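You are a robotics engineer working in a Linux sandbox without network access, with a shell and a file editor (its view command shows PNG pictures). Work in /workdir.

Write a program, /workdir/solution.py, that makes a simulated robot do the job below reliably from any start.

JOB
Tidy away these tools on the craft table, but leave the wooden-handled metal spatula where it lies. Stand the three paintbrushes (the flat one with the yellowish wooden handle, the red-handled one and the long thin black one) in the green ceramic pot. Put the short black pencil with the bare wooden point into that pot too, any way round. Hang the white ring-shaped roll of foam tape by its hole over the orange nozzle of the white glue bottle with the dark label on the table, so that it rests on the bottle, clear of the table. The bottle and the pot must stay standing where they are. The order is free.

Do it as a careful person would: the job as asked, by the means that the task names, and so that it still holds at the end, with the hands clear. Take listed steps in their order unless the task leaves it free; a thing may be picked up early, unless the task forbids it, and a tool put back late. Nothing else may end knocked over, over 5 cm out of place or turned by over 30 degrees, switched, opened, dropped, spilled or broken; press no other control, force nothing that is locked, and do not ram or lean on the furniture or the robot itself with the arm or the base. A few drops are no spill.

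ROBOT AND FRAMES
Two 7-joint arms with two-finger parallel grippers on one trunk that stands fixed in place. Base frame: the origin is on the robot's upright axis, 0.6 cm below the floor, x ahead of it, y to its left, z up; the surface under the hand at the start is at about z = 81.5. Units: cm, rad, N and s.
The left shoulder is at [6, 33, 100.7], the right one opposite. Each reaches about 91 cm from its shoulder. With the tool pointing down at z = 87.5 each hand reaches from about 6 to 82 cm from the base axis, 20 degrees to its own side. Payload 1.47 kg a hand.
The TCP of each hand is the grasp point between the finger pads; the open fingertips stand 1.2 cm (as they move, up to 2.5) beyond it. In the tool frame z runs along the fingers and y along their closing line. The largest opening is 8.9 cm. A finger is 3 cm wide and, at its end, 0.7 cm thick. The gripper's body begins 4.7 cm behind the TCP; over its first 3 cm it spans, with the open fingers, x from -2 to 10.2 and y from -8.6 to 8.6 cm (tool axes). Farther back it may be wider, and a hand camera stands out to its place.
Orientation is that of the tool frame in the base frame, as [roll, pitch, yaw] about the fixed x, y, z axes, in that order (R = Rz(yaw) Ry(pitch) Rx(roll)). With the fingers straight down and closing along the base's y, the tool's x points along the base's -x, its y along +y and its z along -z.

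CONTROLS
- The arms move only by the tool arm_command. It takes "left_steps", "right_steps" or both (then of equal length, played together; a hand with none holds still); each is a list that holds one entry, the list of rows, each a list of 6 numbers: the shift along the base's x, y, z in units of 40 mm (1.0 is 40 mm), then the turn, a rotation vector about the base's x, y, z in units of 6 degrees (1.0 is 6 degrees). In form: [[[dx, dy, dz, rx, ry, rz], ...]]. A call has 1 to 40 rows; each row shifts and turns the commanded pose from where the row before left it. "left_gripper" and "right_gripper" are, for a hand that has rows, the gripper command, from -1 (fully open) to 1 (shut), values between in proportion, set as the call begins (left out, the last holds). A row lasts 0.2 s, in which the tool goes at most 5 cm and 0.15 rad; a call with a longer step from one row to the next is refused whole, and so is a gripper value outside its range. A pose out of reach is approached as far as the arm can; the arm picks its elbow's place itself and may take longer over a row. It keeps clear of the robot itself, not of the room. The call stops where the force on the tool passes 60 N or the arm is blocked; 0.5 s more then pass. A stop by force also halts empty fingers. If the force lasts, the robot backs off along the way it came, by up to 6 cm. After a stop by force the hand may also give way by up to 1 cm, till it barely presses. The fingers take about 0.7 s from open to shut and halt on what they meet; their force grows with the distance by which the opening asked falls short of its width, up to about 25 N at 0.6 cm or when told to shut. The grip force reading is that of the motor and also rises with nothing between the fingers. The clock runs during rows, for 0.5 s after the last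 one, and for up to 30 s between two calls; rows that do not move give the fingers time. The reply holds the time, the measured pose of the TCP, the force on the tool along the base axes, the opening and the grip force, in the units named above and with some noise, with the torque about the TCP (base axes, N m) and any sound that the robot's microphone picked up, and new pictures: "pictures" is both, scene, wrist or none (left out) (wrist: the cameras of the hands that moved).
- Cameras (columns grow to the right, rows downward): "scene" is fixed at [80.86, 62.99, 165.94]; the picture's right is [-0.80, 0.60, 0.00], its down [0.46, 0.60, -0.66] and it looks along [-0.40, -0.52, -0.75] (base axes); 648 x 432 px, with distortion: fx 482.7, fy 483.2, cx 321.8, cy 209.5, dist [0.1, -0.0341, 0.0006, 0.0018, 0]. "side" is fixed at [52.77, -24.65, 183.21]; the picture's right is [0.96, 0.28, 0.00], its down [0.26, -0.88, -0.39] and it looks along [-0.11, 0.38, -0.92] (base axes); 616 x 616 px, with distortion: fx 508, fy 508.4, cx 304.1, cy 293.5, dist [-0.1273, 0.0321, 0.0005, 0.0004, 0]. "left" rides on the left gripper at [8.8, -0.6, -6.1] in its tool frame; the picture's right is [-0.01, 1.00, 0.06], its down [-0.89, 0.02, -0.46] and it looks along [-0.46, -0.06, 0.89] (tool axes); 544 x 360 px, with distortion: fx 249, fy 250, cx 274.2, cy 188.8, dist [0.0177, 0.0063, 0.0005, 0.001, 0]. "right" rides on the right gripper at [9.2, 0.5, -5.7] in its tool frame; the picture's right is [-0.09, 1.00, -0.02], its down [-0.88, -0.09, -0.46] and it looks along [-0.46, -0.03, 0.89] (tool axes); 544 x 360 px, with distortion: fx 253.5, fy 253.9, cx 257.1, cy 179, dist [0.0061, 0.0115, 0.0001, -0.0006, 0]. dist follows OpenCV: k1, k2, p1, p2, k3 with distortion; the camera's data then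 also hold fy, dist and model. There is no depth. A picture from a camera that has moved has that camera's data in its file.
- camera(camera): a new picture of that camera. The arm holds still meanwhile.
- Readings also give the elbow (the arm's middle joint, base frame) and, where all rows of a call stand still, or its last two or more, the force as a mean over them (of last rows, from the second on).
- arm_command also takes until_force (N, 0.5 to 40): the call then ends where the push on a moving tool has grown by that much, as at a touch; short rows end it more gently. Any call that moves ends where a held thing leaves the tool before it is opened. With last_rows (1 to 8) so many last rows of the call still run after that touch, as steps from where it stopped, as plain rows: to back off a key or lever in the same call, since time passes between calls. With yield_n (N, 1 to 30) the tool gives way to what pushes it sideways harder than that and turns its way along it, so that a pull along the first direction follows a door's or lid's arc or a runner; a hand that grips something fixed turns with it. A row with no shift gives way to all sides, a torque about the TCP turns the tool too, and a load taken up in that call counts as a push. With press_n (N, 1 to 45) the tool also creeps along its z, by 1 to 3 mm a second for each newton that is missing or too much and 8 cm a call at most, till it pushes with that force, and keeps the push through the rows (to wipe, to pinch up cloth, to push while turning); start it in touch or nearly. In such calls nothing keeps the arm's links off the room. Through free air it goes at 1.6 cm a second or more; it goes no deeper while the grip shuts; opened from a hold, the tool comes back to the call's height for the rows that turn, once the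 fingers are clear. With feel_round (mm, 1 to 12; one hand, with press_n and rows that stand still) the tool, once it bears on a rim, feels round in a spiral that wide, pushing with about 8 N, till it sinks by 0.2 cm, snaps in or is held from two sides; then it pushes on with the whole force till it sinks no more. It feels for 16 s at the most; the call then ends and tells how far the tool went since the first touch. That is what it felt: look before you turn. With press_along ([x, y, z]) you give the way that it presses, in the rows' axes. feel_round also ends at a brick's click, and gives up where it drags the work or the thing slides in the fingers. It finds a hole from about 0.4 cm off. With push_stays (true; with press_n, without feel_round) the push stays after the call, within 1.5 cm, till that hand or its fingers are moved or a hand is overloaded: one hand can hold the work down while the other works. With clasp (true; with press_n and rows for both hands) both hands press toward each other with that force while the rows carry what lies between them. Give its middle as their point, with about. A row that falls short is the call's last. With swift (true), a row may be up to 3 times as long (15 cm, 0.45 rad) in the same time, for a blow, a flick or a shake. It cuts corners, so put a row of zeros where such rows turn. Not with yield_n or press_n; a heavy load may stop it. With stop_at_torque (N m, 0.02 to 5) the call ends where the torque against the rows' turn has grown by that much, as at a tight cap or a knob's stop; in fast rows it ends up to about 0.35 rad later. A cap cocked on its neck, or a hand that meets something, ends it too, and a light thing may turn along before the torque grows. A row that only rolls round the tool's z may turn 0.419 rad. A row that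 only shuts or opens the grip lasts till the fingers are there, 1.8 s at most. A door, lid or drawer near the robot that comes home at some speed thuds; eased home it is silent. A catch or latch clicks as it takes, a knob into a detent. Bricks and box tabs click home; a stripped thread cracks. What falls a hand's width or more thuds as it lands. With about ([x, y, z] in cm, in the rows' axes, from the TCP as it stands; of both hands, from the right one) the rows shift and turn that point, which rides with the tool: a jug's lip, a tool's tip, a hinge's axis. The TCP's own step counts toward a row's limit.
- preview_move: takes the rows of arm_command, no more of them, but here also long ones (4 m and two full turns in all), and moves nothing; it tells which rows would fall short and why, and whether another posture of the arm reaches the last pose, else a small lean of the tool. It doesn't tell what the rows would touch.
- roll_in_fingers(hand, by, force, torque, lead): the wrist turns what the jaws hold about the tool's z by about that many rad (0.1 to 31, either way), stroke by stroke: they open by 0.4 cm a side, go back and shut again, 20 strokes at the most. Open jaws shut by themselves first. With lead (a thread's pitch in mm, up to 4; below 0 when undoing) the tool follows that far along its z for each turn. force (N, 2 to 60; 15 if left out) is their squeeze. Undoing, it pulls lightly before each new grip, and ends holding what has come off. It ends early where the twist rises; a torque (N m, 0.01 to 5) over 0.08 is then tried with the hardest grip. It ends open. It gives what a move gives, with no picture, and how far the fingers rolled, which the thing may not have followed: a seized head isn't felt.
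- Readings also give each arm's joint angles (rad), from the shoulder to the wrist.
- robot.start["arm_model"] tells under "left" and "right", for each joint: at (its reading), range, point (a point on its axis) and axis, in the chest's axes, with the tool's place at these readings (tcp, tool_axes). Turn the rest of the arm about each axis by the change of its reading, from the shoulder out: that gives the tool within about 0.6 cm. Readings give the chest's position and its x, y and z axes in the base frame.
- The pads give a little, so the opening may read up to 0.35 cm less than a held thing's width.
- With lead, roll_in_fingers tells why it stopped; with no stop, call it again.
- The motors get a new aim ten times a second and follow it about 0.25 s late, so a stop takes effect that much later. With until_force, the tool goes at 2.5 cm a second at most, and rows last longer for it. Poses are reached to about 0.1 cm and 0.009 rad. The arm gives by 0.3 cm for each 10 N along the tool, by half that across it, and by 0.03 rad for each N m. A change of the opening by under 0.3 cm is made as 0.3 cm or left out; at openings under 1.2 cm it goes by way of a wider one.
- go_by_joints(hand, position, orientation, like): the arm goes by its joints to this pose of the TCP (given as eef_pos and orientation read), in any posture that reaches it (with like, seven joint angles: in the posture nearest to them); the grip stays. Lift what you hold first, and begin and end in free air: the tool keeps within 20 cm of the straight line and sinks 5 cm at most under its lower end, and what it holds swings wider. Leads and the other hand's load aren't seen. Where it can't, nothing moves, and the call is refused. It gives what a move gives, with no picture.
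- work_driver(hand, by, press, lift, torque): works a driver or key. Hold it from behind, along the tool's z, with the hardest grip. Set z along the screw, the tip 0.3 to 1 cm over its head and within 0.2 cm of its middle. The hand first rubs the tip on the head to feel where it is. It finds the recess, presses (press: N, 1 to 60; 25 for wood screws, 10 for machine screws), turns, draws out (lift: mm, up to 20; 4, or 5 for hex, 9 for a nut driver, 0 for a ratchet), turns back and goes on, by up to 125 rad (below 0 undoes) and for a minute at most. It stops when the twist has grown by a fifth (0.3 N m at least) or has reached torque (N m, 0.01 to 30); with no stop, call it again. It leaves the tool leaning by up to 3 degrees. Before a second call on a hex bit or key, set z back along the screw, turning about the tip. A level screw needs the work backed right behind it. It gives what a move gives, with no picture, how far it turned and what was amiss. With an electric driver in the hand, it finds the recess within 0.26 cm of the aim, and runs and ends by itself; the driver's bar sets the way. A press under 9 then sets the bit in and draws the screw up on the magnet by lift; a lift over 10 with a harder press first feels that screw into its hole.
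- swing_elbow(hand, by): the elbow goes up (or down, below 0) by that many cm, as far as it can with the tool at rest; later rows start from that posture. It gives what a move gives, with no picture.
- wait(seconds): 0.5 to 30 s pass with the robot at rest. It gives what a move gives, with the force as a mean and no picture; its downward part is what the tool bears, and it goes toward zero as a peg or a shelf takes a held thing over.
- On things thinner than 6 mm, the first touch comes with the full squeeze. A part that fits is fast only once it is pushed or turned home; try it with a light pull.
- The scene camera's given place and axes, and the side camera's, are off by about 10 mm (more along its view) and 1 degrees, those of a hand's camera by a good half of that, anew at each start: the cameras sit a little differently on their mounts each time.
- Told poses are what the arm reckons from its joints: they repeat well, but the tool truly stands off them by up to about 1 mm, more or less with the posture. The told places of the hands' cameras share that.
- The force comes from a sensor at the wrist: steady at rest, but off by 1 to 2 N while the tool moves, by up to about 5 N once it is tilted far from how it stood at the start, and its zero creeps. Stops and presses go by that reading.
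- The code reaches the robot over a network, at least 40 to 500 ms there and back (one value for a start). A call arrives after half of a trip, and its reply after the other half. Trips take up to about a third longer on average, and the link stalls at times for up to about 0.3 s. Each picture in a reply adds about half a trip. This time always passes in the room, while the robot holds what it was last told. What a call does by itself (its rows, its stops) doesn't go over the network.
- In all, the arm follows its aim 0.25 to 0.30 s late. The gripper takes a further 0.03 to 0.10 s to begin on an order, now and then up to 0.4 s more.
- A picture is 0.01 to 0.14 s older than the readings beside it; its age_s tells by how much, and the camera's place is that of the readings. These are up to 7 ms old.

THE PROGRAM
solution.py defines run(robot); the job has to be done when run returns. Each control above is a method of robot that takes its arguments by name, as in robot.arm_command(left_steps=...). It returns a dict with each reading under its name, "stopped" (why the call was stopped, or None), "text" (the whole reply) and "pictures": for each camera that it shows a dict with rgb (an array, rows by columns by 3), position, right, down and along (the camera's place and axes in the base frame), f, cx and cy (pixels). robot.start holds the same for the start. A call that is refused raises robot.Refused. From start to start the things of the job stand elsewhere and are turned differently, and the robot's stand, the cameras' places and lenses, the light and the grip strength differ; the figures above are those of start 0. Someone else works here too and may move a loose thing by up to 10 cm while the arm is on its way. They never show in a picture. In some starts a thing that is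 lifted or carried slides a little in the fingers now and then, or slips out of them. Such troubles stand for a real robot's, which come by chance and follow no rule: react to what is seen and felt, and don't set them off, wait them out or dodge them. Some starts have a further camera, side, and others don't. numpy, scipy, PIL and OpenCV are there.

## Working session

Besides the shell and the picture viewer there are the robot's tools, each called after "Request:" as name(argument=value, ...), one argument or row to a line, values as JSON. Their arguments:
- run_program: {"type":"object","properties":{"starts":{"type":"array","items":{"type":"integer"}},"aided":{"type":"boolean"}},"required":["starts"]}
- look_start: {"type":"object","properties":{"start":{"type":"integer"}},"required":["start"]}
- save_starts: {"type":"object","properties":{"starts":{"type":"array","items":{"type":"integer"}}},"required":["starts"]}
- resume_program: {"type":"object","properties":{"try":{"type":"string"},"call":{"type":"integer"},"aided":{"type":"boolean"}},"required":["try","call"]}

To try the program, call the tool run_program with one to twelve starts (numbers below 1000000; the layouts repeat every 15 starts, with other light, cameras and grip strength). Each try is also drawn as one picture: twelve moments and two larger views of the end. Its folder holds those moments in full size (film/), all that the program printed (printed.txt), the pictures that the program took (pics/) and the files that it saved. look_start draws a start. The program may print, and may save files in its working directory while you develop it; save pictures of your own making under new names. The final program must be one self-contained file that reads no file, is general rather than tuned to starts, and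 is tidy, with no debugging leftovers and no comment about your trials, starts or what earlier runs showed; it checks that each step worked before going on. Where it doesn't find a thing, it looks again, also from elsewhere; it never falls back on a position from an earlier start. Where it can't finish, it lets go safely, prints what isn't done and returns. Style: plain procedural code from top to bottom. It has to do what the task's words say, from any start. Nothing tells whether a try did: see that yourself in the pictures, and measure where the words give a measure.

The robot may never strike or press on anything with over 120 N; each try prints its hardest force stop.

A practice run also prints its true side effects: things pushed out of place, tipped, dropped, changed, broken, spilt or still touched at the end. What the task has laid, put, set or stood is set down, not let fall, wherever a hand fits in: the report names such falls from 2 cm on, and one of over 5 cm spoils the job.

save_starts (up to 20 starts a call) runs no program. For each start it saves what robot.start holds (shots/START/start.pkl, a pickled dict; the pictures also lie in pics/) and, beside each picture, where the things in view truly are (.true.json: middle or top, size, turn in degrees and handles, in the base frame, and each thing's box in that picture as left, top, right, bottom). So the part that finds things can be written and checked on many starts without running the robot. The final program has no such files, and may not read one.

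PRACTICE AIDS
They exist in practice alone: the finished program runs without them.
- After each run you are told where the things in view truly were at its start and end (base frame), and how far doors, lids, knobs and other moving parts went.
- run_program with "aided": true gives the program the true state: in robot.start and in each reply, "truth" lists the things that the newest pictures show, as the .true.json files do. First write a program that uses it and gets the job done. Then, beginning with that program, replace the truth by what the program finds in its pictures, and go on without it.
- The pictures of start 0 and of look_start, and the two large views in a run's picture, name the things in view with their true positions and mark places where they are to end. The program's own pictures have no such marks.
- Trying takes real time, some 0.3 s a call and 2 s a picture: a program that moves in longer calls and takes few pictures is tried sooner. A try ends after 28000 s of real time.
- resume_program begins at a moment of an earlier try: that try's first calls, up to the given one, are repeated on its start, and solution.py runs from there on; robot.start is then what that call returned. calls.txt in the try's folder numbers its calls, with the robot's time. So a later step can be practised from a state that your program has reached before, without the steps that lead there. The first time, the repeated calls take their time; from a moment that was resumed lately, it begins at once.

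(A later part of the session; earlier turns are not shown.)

View /workdir/dev/out/side0.png

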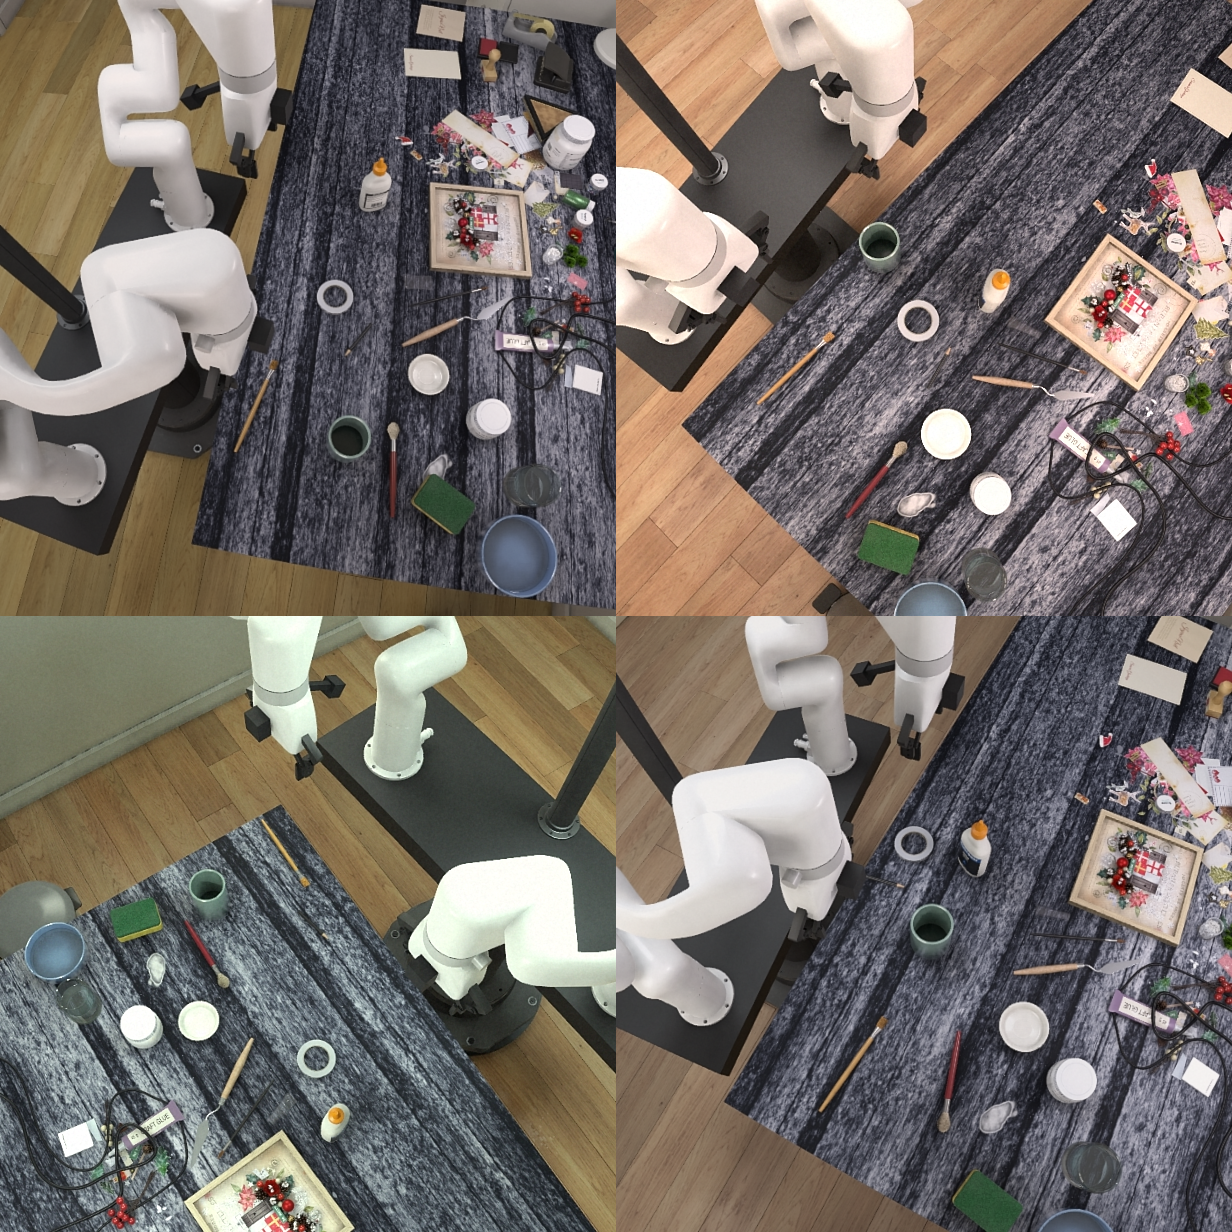

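View /workdir/dev/out/side4.png

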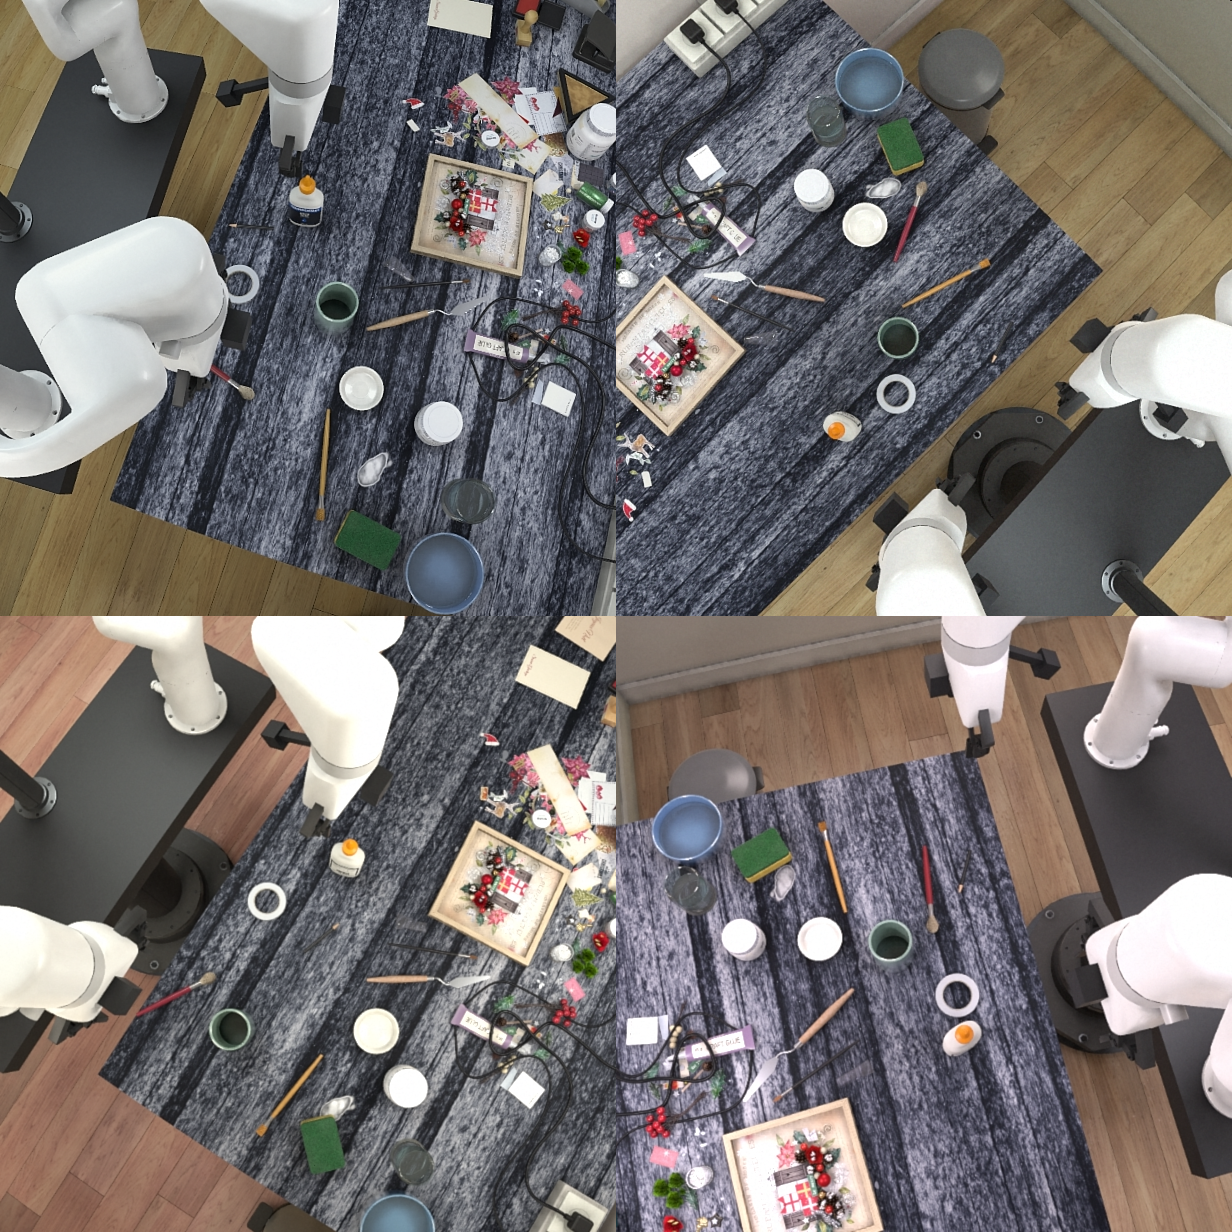

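View /workdir/dev/out/scene0.png

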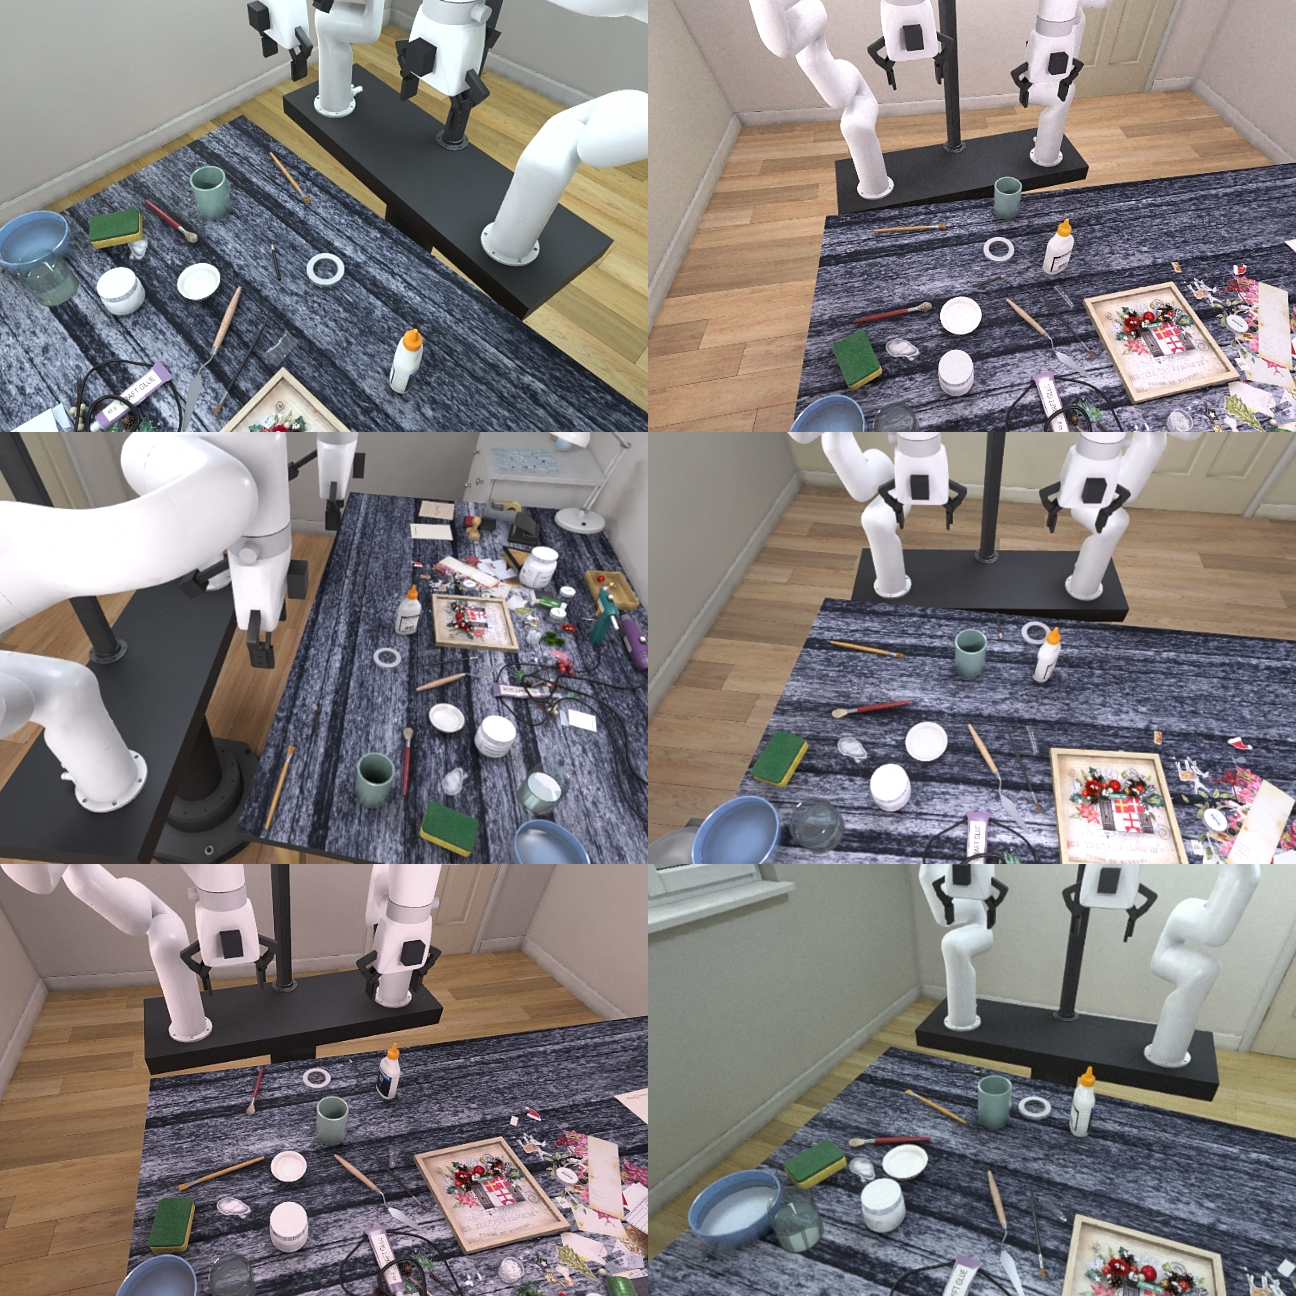

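Request:
look_start(
  start=1,
)

```text
t: 0.0
left_eef_pos: [37.23, 12.07, 119.24]
left_orientation: [-3.142, 0.0, 3.14]
left_wrist_force: [0.0, 0.0, 0.0]
left_moment: [0.0, 0.0, 0.0]
left_grip_width: 8.88
left_gripper_force: 0.1
left_joint angles: [0.565, -0.258, 0.021, 1.655, 0.005, 1.745, -2.559]
left_elbow: [3.9, 34.2, 130.4]
right_eef_pos: [35.09, -17.42, 126.72]
right_orientation: [3.141, 0.0, 3.14]
right_wrist_force: [0.0, 0.0, 0.0]
right_moment: [0.0, 0.0, 0.0]
right_grip_width: 8.88
right_gripper_force: 0.0
right_joint angles: [1.309, -0.339, -0.548, 1.41, -0.194, 2.016, -2.44]
right_elbow: [7.21, -39.01, 129.81]
chest position: [0.03, -0.01, 100.71]
chest axes: [[1.0, -0.0005, 0.0], [0.0005, 1.0, 0.0], [0.0, 0.0, 1.0]]
pictures: runs/002_start1/pics/000_scene.png, runs/002_start1/pics/000_right.png, runs/002_start1/pics/000_left.png, runs/002_start1/pics/000_side.png
```

```bash
cd /workdir && cat > solution.py <<'E'
import pickle
import numpy as np
from scipy.spatial.transform import Rotation as Rot

def pose(st, hand):
    return np.array(st[hand+'_eef_pos']), Rot.from_euler('xyz', st[hand+'_orientation']).as_matrix()

def down(yaw, lean=0):
    return Rot.from_euler('z', yaw).as_matrix() @ np.diag([-1., 1, -1]) @ Rot.from_euler('y', lean).as_matrix()

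def move(robot, st, hand, p, R, **kw):
    p0, R0 = pose(st, hand)
    d = np.array(p) - p0
    w = Rot.from_matrix(R @ R0.T).as_rotvec()
    n = max(1, int(np.ceil(max(np.linalg.norm(d)/4, np.linalg.norm(w)/0.14))))
    rows = [list(d/n/4) + list(np.degrees(w)/n/6)]*n
    st = robot.arm_command(**{hand+'_steps': [rows]}, **kw)
    p1, R1 = pose(st, hand)
    print('move', hand, np.round(p,1), 'err', np.round(p1-p, 2), np.round(Rot.from_matrix(R@R1.T).as_rotvec(),3), st['stopped'], st['t'], st[hand+'_joint angles'])
    return st

def run(robot):
    st = robot.start
    print([m for m in dir(robot) if not m.startswith('_')])
    T = {t['name']: t for t in st['truth']}
    zt = T['brush pot']['foot_top_z'][0]
    log = []
    st = move(robot, st, 'left', [35, 40, zt+35], down(0))
    for name, h in [('flat paintbrush', 10), ('black pencil', 8), ('foam tape roll', 8), ('soft dusting brush', 16), ('brush pot', 18), ('fine paintbrush', 12)]:
        c = np.array(T[name]['centre'])
        st = move(robot, st, 'right', [c[0], c[1], zt+22], down(0))
        st = move(robot, st, 'right', [c[0]+2, c[1], zt+h], down(0), pictures='wrist')
        log.append(st)
        print(st['text'])
        st = move(robot, st, 'right', [c[0], c[1], zt+22], down(0))
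    st = move(robot, st, 'right', [40, -20, zt+22], down(0))
    c = np.array(T['glue bottle']['centre'])
    st = move(robot, st, 'left', [c[0]-8, c[1], zt+20], down(0), pictures='wrist'); log.append(st)
    st = move(robot, st, 'left', [c[0]-8, c[1], zt+14], down(0, -0.6), pictures='wrist'); log.append(st)
    for g in (0, 0.6, 0.85, 1):
        st = robot.arm_command(right_steps=[[[0]*6]], right_gripper=g, pictures='both'); log.append(st)
        print(g, st['right_grip_width'], st['right_gripper_force'], st['t'], list(st['pictures']))
    print(robot.preview_move(right_steps=[[[0,0,0,0,15,0],[5,0,0,0,0,0],[10,0,0,0,0,0]]]))
    r = robot.camera(camera='side')
    print({k:v for k,v in r.items() if k not in('pictures','truth')})
    pickle.dump(log, open('log.pkl','wb'))
E
```

```text
(no output)
```

Request:
run_program(
  starts=[0],
  aided=true,
)

```text
start 0: the program ran to its end; ended at 44 s after 28 calls; force stops 0; side effects: none; picture: runs/003_start0/film.png
truly, at the start (base frame, cm): paste spatula middle [74.7, 19.0, 82.3], turned -140.0 degrees; flat paintbrush middle [38.5, -9.3, 81.9], turned 84.0 degrees; brush pot middle [57.5, -11.4, 86.4], turned 96.0 degrees; soft dusting brush middle [67.4, -13.7, 82.0], turned 102.0 degrees; fine paintbrush middle [71.4, 24.5, 81.8], turned 30.0 degrees; black pencil middle [54.6, 9.4, 81.8], turned -113.0 degrees; foam tape roll middle [47.6, 17.5, 81.9], turned 48.0 degrees; glue bottle middle [49.9, 43.0, 90.0], turned -149.0 degrees
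truly, at the end (base frame, cm): paste spatula middle [74.7, 19.0, 82.3], turned -140.0 degrees; flat paintbrush middle [38.5, -9.3, 81.9], turned 84.0 degrees; brush pot middle [57.5, -11.4, 86.4], turned 96.0 degrees; soft dusting brush middle [67.4, -13.7, 82.0], turned 102.0 degrees; fine paintbrush middle [71.4, 24.5, 81.8], turned 30.0 degrees; black pencil middle [54.6, 9.4, 81.8], turned -113.0 degrees; foam tape roll middle [47.6, 17.5, 81.9], turned 48.0 degrees; glue bottle middle [49.9, 43.0, 90.0], turned -149.0 degrees; fox card middle [57.3, 60.2, 81.5], turned -34.0 degrees; paper hat cutout middle [53.4, 64.0, 81.6], turned 142.0 degrees; frosted paper sprig middle [62.3, 60.0, 81.5], turned 52.0 degrees; paper deer cutout middle [64.9, 58.4, 81.6], turned 30.0 degrees; clear wrapper middle [64.1, 26.0, 81.8], its own corners [[60.6, 26.9, 81.6], [61.4, 23.8, 82.0], [67.7, 25.1, 81.6], [66.8, 28.4, 81.5]], 100% lying open; paper leaf middle [67.8, 60.6, 81.5], turned -122.0 degrees; paper baubles cutout middle [63.9, 66.1, 81.6], turned -124.0 degrees; paper leaf middle [67.0, 63.3, 81.5], turned -29.0 degrees
he arm is stretched; short by 14.5 cm and 0.0 rad; no clear posture reaches the last pose from here)', 'truth': [{'name': 'paste spatula', 'centre': [74.7, 19.0, 82.3], 'size': [27.2, 3.1, 1.7], 'yaw': -140.0, 'tilt': 0, 'foot_top_z': [81.4, 83.1]}, {'name': 'flat paintbrush', 'centre': [38.5, -9.3, 81.9], 'size': [19.7, 1.5, 1.0], 'yaw': 84.0, 'tilt': 9, 'foot_top_z': [81.3, 82.5]}, {'name': 'brush pot', 'centre': [57.5, -11.4, 86.4], 'size': [7.5, 7.5, 9.9], 'yaw': 96.0, 'tilt': 0, 'foot_top_z': [81.5, 91.3]}, {'name': 'soft dusting brush', 'centre': [67.4, -13.7, 82.0], 'size': [17.6, 2.4, 1.1], 'yaw': 102.0, 'tilt': 0, 'foot_top_z': [81.5, 82.6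]}, {'name': 'fine paintbrush', 'centre': [71.4, 24.5, 81.8], 'size': [18.7, 0.7, 0.7], 'yaw': 30.0, 'tilt': 0, 'foot_top_z': [81.5, 82.1]}, {'name': 'black pencil', 'centre': [54.6, 9.4, 81.8], 'size': [9.4, 0.7, 0.7], 'yaw': -113.0, 'tilt': 0, 'foot_top_z': [81.5, 82.2]}, {'name': 'foam tape roll', 'centre': [47.6, 17.5, 81.9], 'size': [7.8, 7.8, 0.9], 'yaw': 48.0, 'tilt': 0, 'foot_top_z': [81.5, 82.3]}, {'name': 'glue bottle', 'centre': [49.9, 43.0, 90.0], 'size': [6.4, 4.1, 17.0], 'yaw': -149.0, 'tilt': 0, 'foot_top_z': [81.5, 98.4]}, {'name': 'fox card', 'centre': [57.3, 60.2, 81.5], 'size': [3.1, 1.5, 0.1], 'yaw': -34.0, 'tilt': 0, 'foot_top_z': [81.5, 81.6]}, {'name': 'paper hat cutout', 'centre': [53.4, 64.0, 81.6], 'size': [4.1, 2.8, 0.2], 'yaw': 142.0, 'tilt': 0, 'foot_top_z': [81.5, 81.7]}, {'name': 'frosted paper sprig', 'centre': [62.3, 60.0, 81.5], 'size': [5.3, 2.6, 0.0], 'yaw': 52.0, 'tilt': 0, 'foot_top_z': [81.5, 81.5]}, {'name': 'paper deer cutout', 'centre': [64.9, 58.4, 81.6], 'size': [7.0, 3.8, 0.0], 'yaw': 30.0, 'tilt': 1, 'foot_top_z': [81.5, 81.7]}, {'name': 'clear wrapper', 'centre': [64.1, 26.0, 81.8], 'corners': [[67.7, 25.1, 81.6], [66.8, 28.4, 81.5], [60.6, 26.9, 81.6], [61.4, 23.8, 82.0]], 'top_z': 82.1, 'own_corners': [[60.6, 26.9, 81.6], [61.4, 23.8, 82.0], [67.7, 25.1, 81.6], [66.8, 28.4, 81.5]], 'lies_open': 1.0}, {'name': 'paper leaf', 'centre': [67.8, 60.6, 81.5], 'size': [2.2, 0.9, 0.2], 'yaw': -122.0, 'tilt': 0, 'foot_top_z': [81.5, 81.6]}, {'name': 'paper baubles cutout', 'centre': [63.9, 66.1, 81.6], 'size': [6.2, 5.6, 0.2], 'yaw': -124.0, 'tilt': 2, 'foot_top_z': [81.4, 81.8]}, {'name': 'paper leaf', 'centre': [67.0, 63.3, 81.5], 'size': [2.2, 0.9, 0.2], 'yaw': -29.0, 'tilt': 0, 'foot_top_z': [81.5, 81.6]}], 'pictures': {}}
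{'stopped': None, 'text': 'taken', 'taken': ''}
```

```bash
cd /workdir/runs/003_start0; ls . pics film; cut -c1-700 printed.txt | head -60; cat calls.txt | cut -c1-200 | head -8; grep -n "^0 \|^0.6\|^0.85\|^1 " printed.txt; tail -2 printed.txt | cut -c1-900
```

```text
.:
calls.txt
film
film.png
log.pkl
pics
printed.txt
solution.py

film:
00_0s.png
01_6s.png
02_12s.png
03_18s.png
04_23s.png
05_29s.png
06_36s.png
07_39s.png
08_41s.png
09_42s.png
10_43s.png
11_44s.png

pics:
000_left.json
000_left.png
000_right.json
000_right.png
000_scene.json
000_scene.png
000_side.json
000_side.png
003_right.json
003_right.png
007_right.json
007_right.png
011_right.json
011_right.png
015_right.json
015_right.png
019_right.json
019_right.png
023_right.json
023_right.png
026_left.json
026_left.png
028_left.json
028_left.png
029_right.json
029_right.png
029_scene.json
029_scene.png
030_right.json
030_right.png
030_scene.json
030_scene.png
031_right.json
031_right.png
031_scene.json
031_scene.png
032_right.json
032_right.png
032_scene.json
032_scene.png
034_side.json
034_side.png
['Refused', 'start']
move left [ 35.   40.  116.5] err [ 0.01  0.03 -0.03] [ 0.004 -0.     0.002] None 1.7 [1.21, -0.948, -0.667, 1.906, -0.579, 1.995, -2.627]
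move right [ 38.5  -9.3 103.5] err [ 0.02 -0.03  0.01] [-0.002  0.     0.002] None 3.1 [0.66, -0.26, -0.026, 2.115, -0.007, 1.285, -2.505]
move right [40.5 -9.3 91.5] err [-0.05  0.04 -0.02] [-0.001  0.     0.002] None 4.6 [0.644, -0.105, -0.04, 2.316, -0.005, 0.932, -2.532]
t: 4.6
left_eef_pos: [35.02, 39.98, 116.48]
left_orientation: [-3.14, 0.0, -3.141]
left_wrist_force: [0.4, -0.1, -0.2]
left_moment: [0.02, 0.05, 0.0]
left_grip_width: 8.89
left_gripper_force: 0.1
left_joint angles: [1.208, -0.948, -0.663, 1.906, -0.579, 1.993, -2.627]
left_elbow: [1.39, 54.11, 121.2]
right_eef_pos: [40.45, -9.26, 91.48]
right_orientation: [3.141, 0.0, 3.14]
right_wrist_force: [0.2, -0.3, -0.3]
right_moment: [0.04, 0.02, 0.0]
right_grip_width: 8.89
right_gripper_force: 0.0
right_joint angles: [0.644, -0.105, -0.04, 2.316, -0.005, 0.932, -2.532]
right_elbow: [7.82, -31.9, 130.4]
right joints allow a turn about the tool's z of: [5.585, -0.524]
chest position: [0.01, -0.01, 100.71]
chest axes: [[1.0, 0.0, -0.0001], [0.0, 1.0, 0.0], [0.0001, 0.0, 1.0]]
move right [ 38.5  -9.3 103.5] err [-0.07  0.01  0.07] [-0.002  0.003  0.001] None 6.3 [0.651, -0.264, -0.017, 2.117, -0.005, 1.285, -2.506]
move right [ 54.6   9.4 103.5] err [ 0.1  -0.02  0.05] [ 0.002 -0.002 -0.001] None 9.2 [0.696, 0.705, 0.042, 0.84, -0.026, 1.599, -2.416]
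move right [56.6  9.4 89.5] err [-0.07  0.    0.  ] [ 0.002 -0.002 -0.001] None 11.6 [0.693, 0.738, 0.007, 1.187, -0.005, 1.218, -2.442]
t: 11.6
left_eef_pos: [34.99, 39.99, 116.49]
left_orientation: [-3.14, 0.0, -3.141]
left_wrist_force: [-0.2, 0.0, 0.1]
left_moment: [0.0, -0.02, 0.0]
left_grip_width: 8.89
left_gripper_force: 0.0
left_joint angles: [1.208, -0.948, -0.663, 1.906, -0.579, 1.993, -2.627]
left_elbow: [1.39, 54.11, 121.2]
right_eef_pos: [56.53, 9.4, 89.5]
right_orientation: [-3.14, -0.002, -3.141]
right_wrist_force: [0.0, -0.3, 0.0]
right_moment: [0.04, -0.01, 0.0]
right_grip_width: 8.89
right_gripper_force: 0.1
right_joint angles: [0.693, 0.738, 0.007, 1.187, -0.005, 1.218, -2.442]
right_elbow: [24.1, -17.91, 118.79]
right joints allow a turn about the tool's z of: [5.934, -0.698]
chest position: [-0.0, -0.01, 100.71]
chest axes: [[1.0, 0.0, 0.0], [0.0, 1.0, 0.0], [0.0, 0.0, 1.0]]
move right [ 54.6   9.4 103.5] err [ 0.03 -0.01 -0.17] [ 0.002 -0.002 -0.001] None 13.3 [0.7, 0.698, 0.037, 0.857, -0.023, 1.59, -2.416]
move right [ 47.6  17.5 103.5] err [0.03 0.   0.08] [ 0.002  0.    -0.001] None 14.6 [0.855, 0.785, 0.066, 0.703, -0.047, 1.656, -2.243]
move right [49.6 17.5 89.5] err [ 0.03 -0.01 -0.01] [ 0.001  0.    -0.001] None 16.3 [0.838, 0.775, 0.033, 1.127, -0.024, 1.241, -2.272]
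t: 16.3
left_eef_pos: [34.98, 40.0, 116.49]
left_orientation: [-3.14, 0.0, -3.141]
left_wrist_force: [-0.1, 0.0, 0.2]
left_moment: [0.01, -0.02, 0.0]
left_grip_width: 8.89
left_gripper_force: 0.2
left_joint angles: [1.208, -0.948, -0.663, 1.906, -0.579, 1.995, -2.627]
left_elbow: [1.39, 54.11, 121.2]
right_eef_pos: [49.63, 17.49, 89.49]
1 1.7 s arm_command
2 3.1 s arm_command
3 4.6 s arm_command
4 6.3 s arm_command
5 9.2 s arm_command
6 11.6 s arm_command
7 13.3 s arm_command
8 14.6 s arm_command
145:0 4.43 0.0 39.0 ['scene', 'right']
146:0.6 1.73 0.1 40.5 ['scene', 'right']
147:0.85 0.65 0.1 41.9 ['scene', 'right']
148:1 0.0 19.9 43.2 ['scene', 'right']
{'stopped': None, 'text': 'right hand would fall short: row 2, 3 (row 2: the arm is stretched; short by 14.5 cm and 0.0 rad; no clear posture reaches the last pose from here)', 'right hand would fall short': 'row 2, 3 (row 2: the arm is stretched; short by 14.5 cm and 0.0 rad; no clear posture reaches the last pose from here)', 'truth': [{'name': 'paste spatula', 'centre': [74.7, 19.0, 82.3], 'size': [27.2, 3.1, 1.7], 'yaw': -140.0, 'tilt': 0, 'foot_top_z': [81.4, 83.1]}, {'name': 'flat paintbrush', 'centre': [38.5, -9.3, 81.9], 'size': [19.7, 1.5, 1.0], 'yaw': 84.0, 'tilt': 9, 'foot_top_z': [81.3, 82.5]}, {'name': 'brush pot', 'centre': [57.5, -11.4, 86.4], 'size': [7.5, 7.5, 9.9], 'yaw': 96.0, 'tilt': 0, 'foot_top_z': [81.5, 91.3]}, {'name': 'soft dusting brush', 'centre': [67.4, -13.7, 82.0], 'size': [17.6, 2.4, 1.1], 'yaw': 102.0, 'tilt': 0, 'foot_top_z': [81.5, 82.6]}, {'name': 'fin
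{'stopped': None, 'text': 'taken', 'taken': ''}
```

View /workdir/runs/003_start0/film.png

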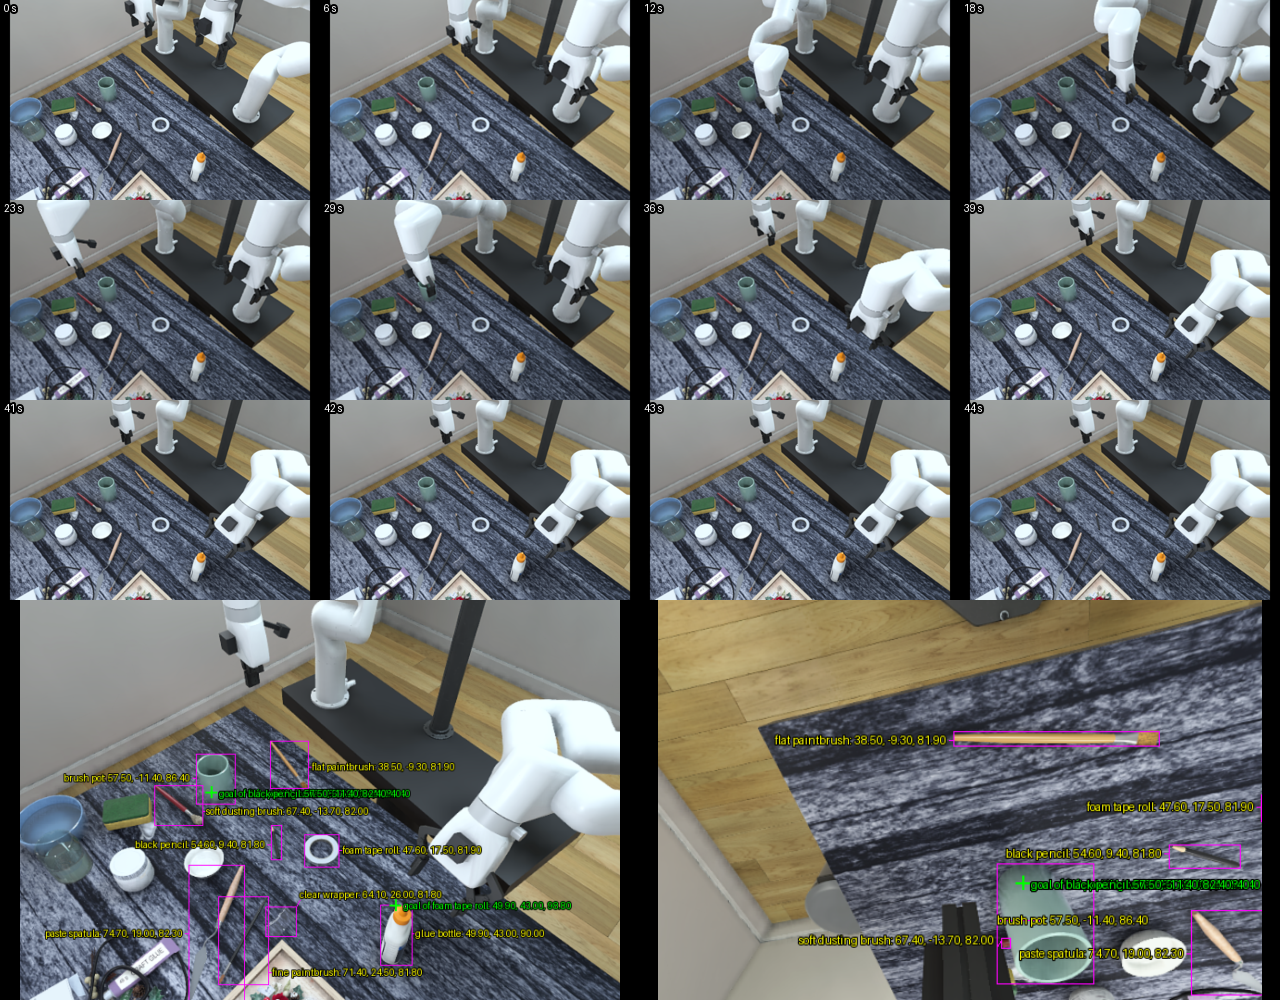

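```bash
cd /workdir/runs/003_start0; grep "^move" printed.txt | cut -c1-200 | tail -14; cat > /workdir/dev/mont.py <<'E'
import sys, cv2, numpy as np
def mont(ims, cols, out, scale=1.0):
    h=max(i.shape[0] for i in ims); w=max(i.shape[1] for i in ims)
    rows=(len(ims)+cols-1)//cols
    M=np.zeros((rows*h,cols*w,3),np.uint8)
    for k,i in enumerate(ims):
        if i.ndim==2: i=cv2.cvtColor(i,cv2.COLOR_GRAY2BGR)
        M[k//cols*h:k//cols*h+i.shape[0],k%cols*w:k%cols*w+i.shape[1]]=i
    if scale!=1: M=cv2.resize(M,None,fx=scale,fy=scale,interpolation=cv2.INTER_AREA if scale<1 else cv2.INTER_CUBIC)
    cv2.imwrite(out,M)
if __name__=='__main__':
    ims=[]
    for f in sys.argv[3:]:
        i=cv2.imread(f); cv2.putText(i,f.split('/')[-1],(3,12),0,0.45,(0,255,255),1); ims.append(i)
    mont(ims,int(sys.argv[1]),'/workdir/dev/out/m.png',float(sys.argv[2]))
E
python3 /workdir/dev/mont.py 2 1.2 pics/0{03,07,11,15,19,23}_right.png pics/02{6,8}_left.png
```

```text
move right [49.6 17.5 89.5] err [ 0.03 -0.01 -0.01] [ 0.001  0.    -0.001] None 16.3 [0.838, 0.775, 0.033, 1.127, -0.024, 1.241, -2.272]
move right [ 47.6  17.5 103.5] err [-0.06  0.04 -0.05] [-0.002 -0.    -0.001] None 18.0 [0.857, 0.764, 0.061, 0.745, -0.042, 1.632, -2.244]
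move right [ 67.4 -13.7 103.5] err [ 0.05 -0.06 -0.03] [-0.002  0.002 -0.001] None 20.9 [0.323, 0.681, -0.04, 0.883, 0.026, 1.576, -2.848]
move right [ 69.4 -13.7  97.5] err [0.01 0.07 0.02] [-0.002  0.002 -0.001] None 22.2 [0.311, 0.744, -0.03, 0.951, 0.021, 1.445, -2.855]
move right [ 67.4 -13.7 103.5] err [-0.02  0.05 -0.04] [-0.001 -0.002 -0.001] None 23.4 [0.314, 0.688, -0.019, 0.869, 0.014, 1.585, -2.841]
move right [ 57.5 -11.4 103.5] err [ 0.02 -0.01  0.1 ] [-0.002 -0.    -0.001] None 25.0 [0.44, 0.279, -0.052, 1.489, 0.016, 1.372, -2.754]
move right [ 59.5 -11.4  99.5] err [ 0.05 -0.01 -0.02] [ 0.007 -0.     0.002] None 26.1 [0.426, 0.358, -0.051, 1.497, 0.012, 1.29, -2.765]
move right [ 57.5 -11.4 103.5] err [-0.05  0.02  0.05] [-0.001  0.004  0.002] None 27.5 [0.431, 0.276, -0.04, 1.499, 0.009, 1.365, -2.749]
move right [ 71.4  24.5 103.5] err [-8.920e+00 -2.256e+01 -1.000e-02] [-0.004  0.004 -0.   ] None 29.1 [0.548, 0.906, 0.021, 0.494, -0.016, 1.738, -2.583]
move right [73.4 24.5 93.5] err [-10.85 -22.51   9.82] [-0.006  0.004 -0.   ] None 30.1 [0.546, 0.906, 0.023, 0.501, -0.016, 1.731, -2.583]
move right [ 71.4  24.5 103.5] err [ -8.79 -22.36  -0.19] [-0.006  0.004  0.002] None 31.2 [0.553, 0.965, 0.01, 0.389, -0.007, 1.78, -2.583]
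move right [ 40.  -20.  103.5] err [-0.17 -0.08 -0.12] [-0.002  0.004 -0.   ] None 33.9 [0.497, -0.401, -0.11, 2.241, -0.044, 1.297, -2.735]
move left [ 41.9  43.  101.5] err [ 0.02 -0.07  0.02] [ 0.002 -0.002  0.002] None 35.6 [1.26, -1.049, -1.009, 2.178, -0.826, 1.667, -2.655]
move left [41.9 43.  95.5] err [-0.04  0.07 -0.07] [-0.003  0.006 -0.002] None 37.5 [0.829, -1.503, -1.086, 2.784, -1.405, 1.15, -2.574]
```

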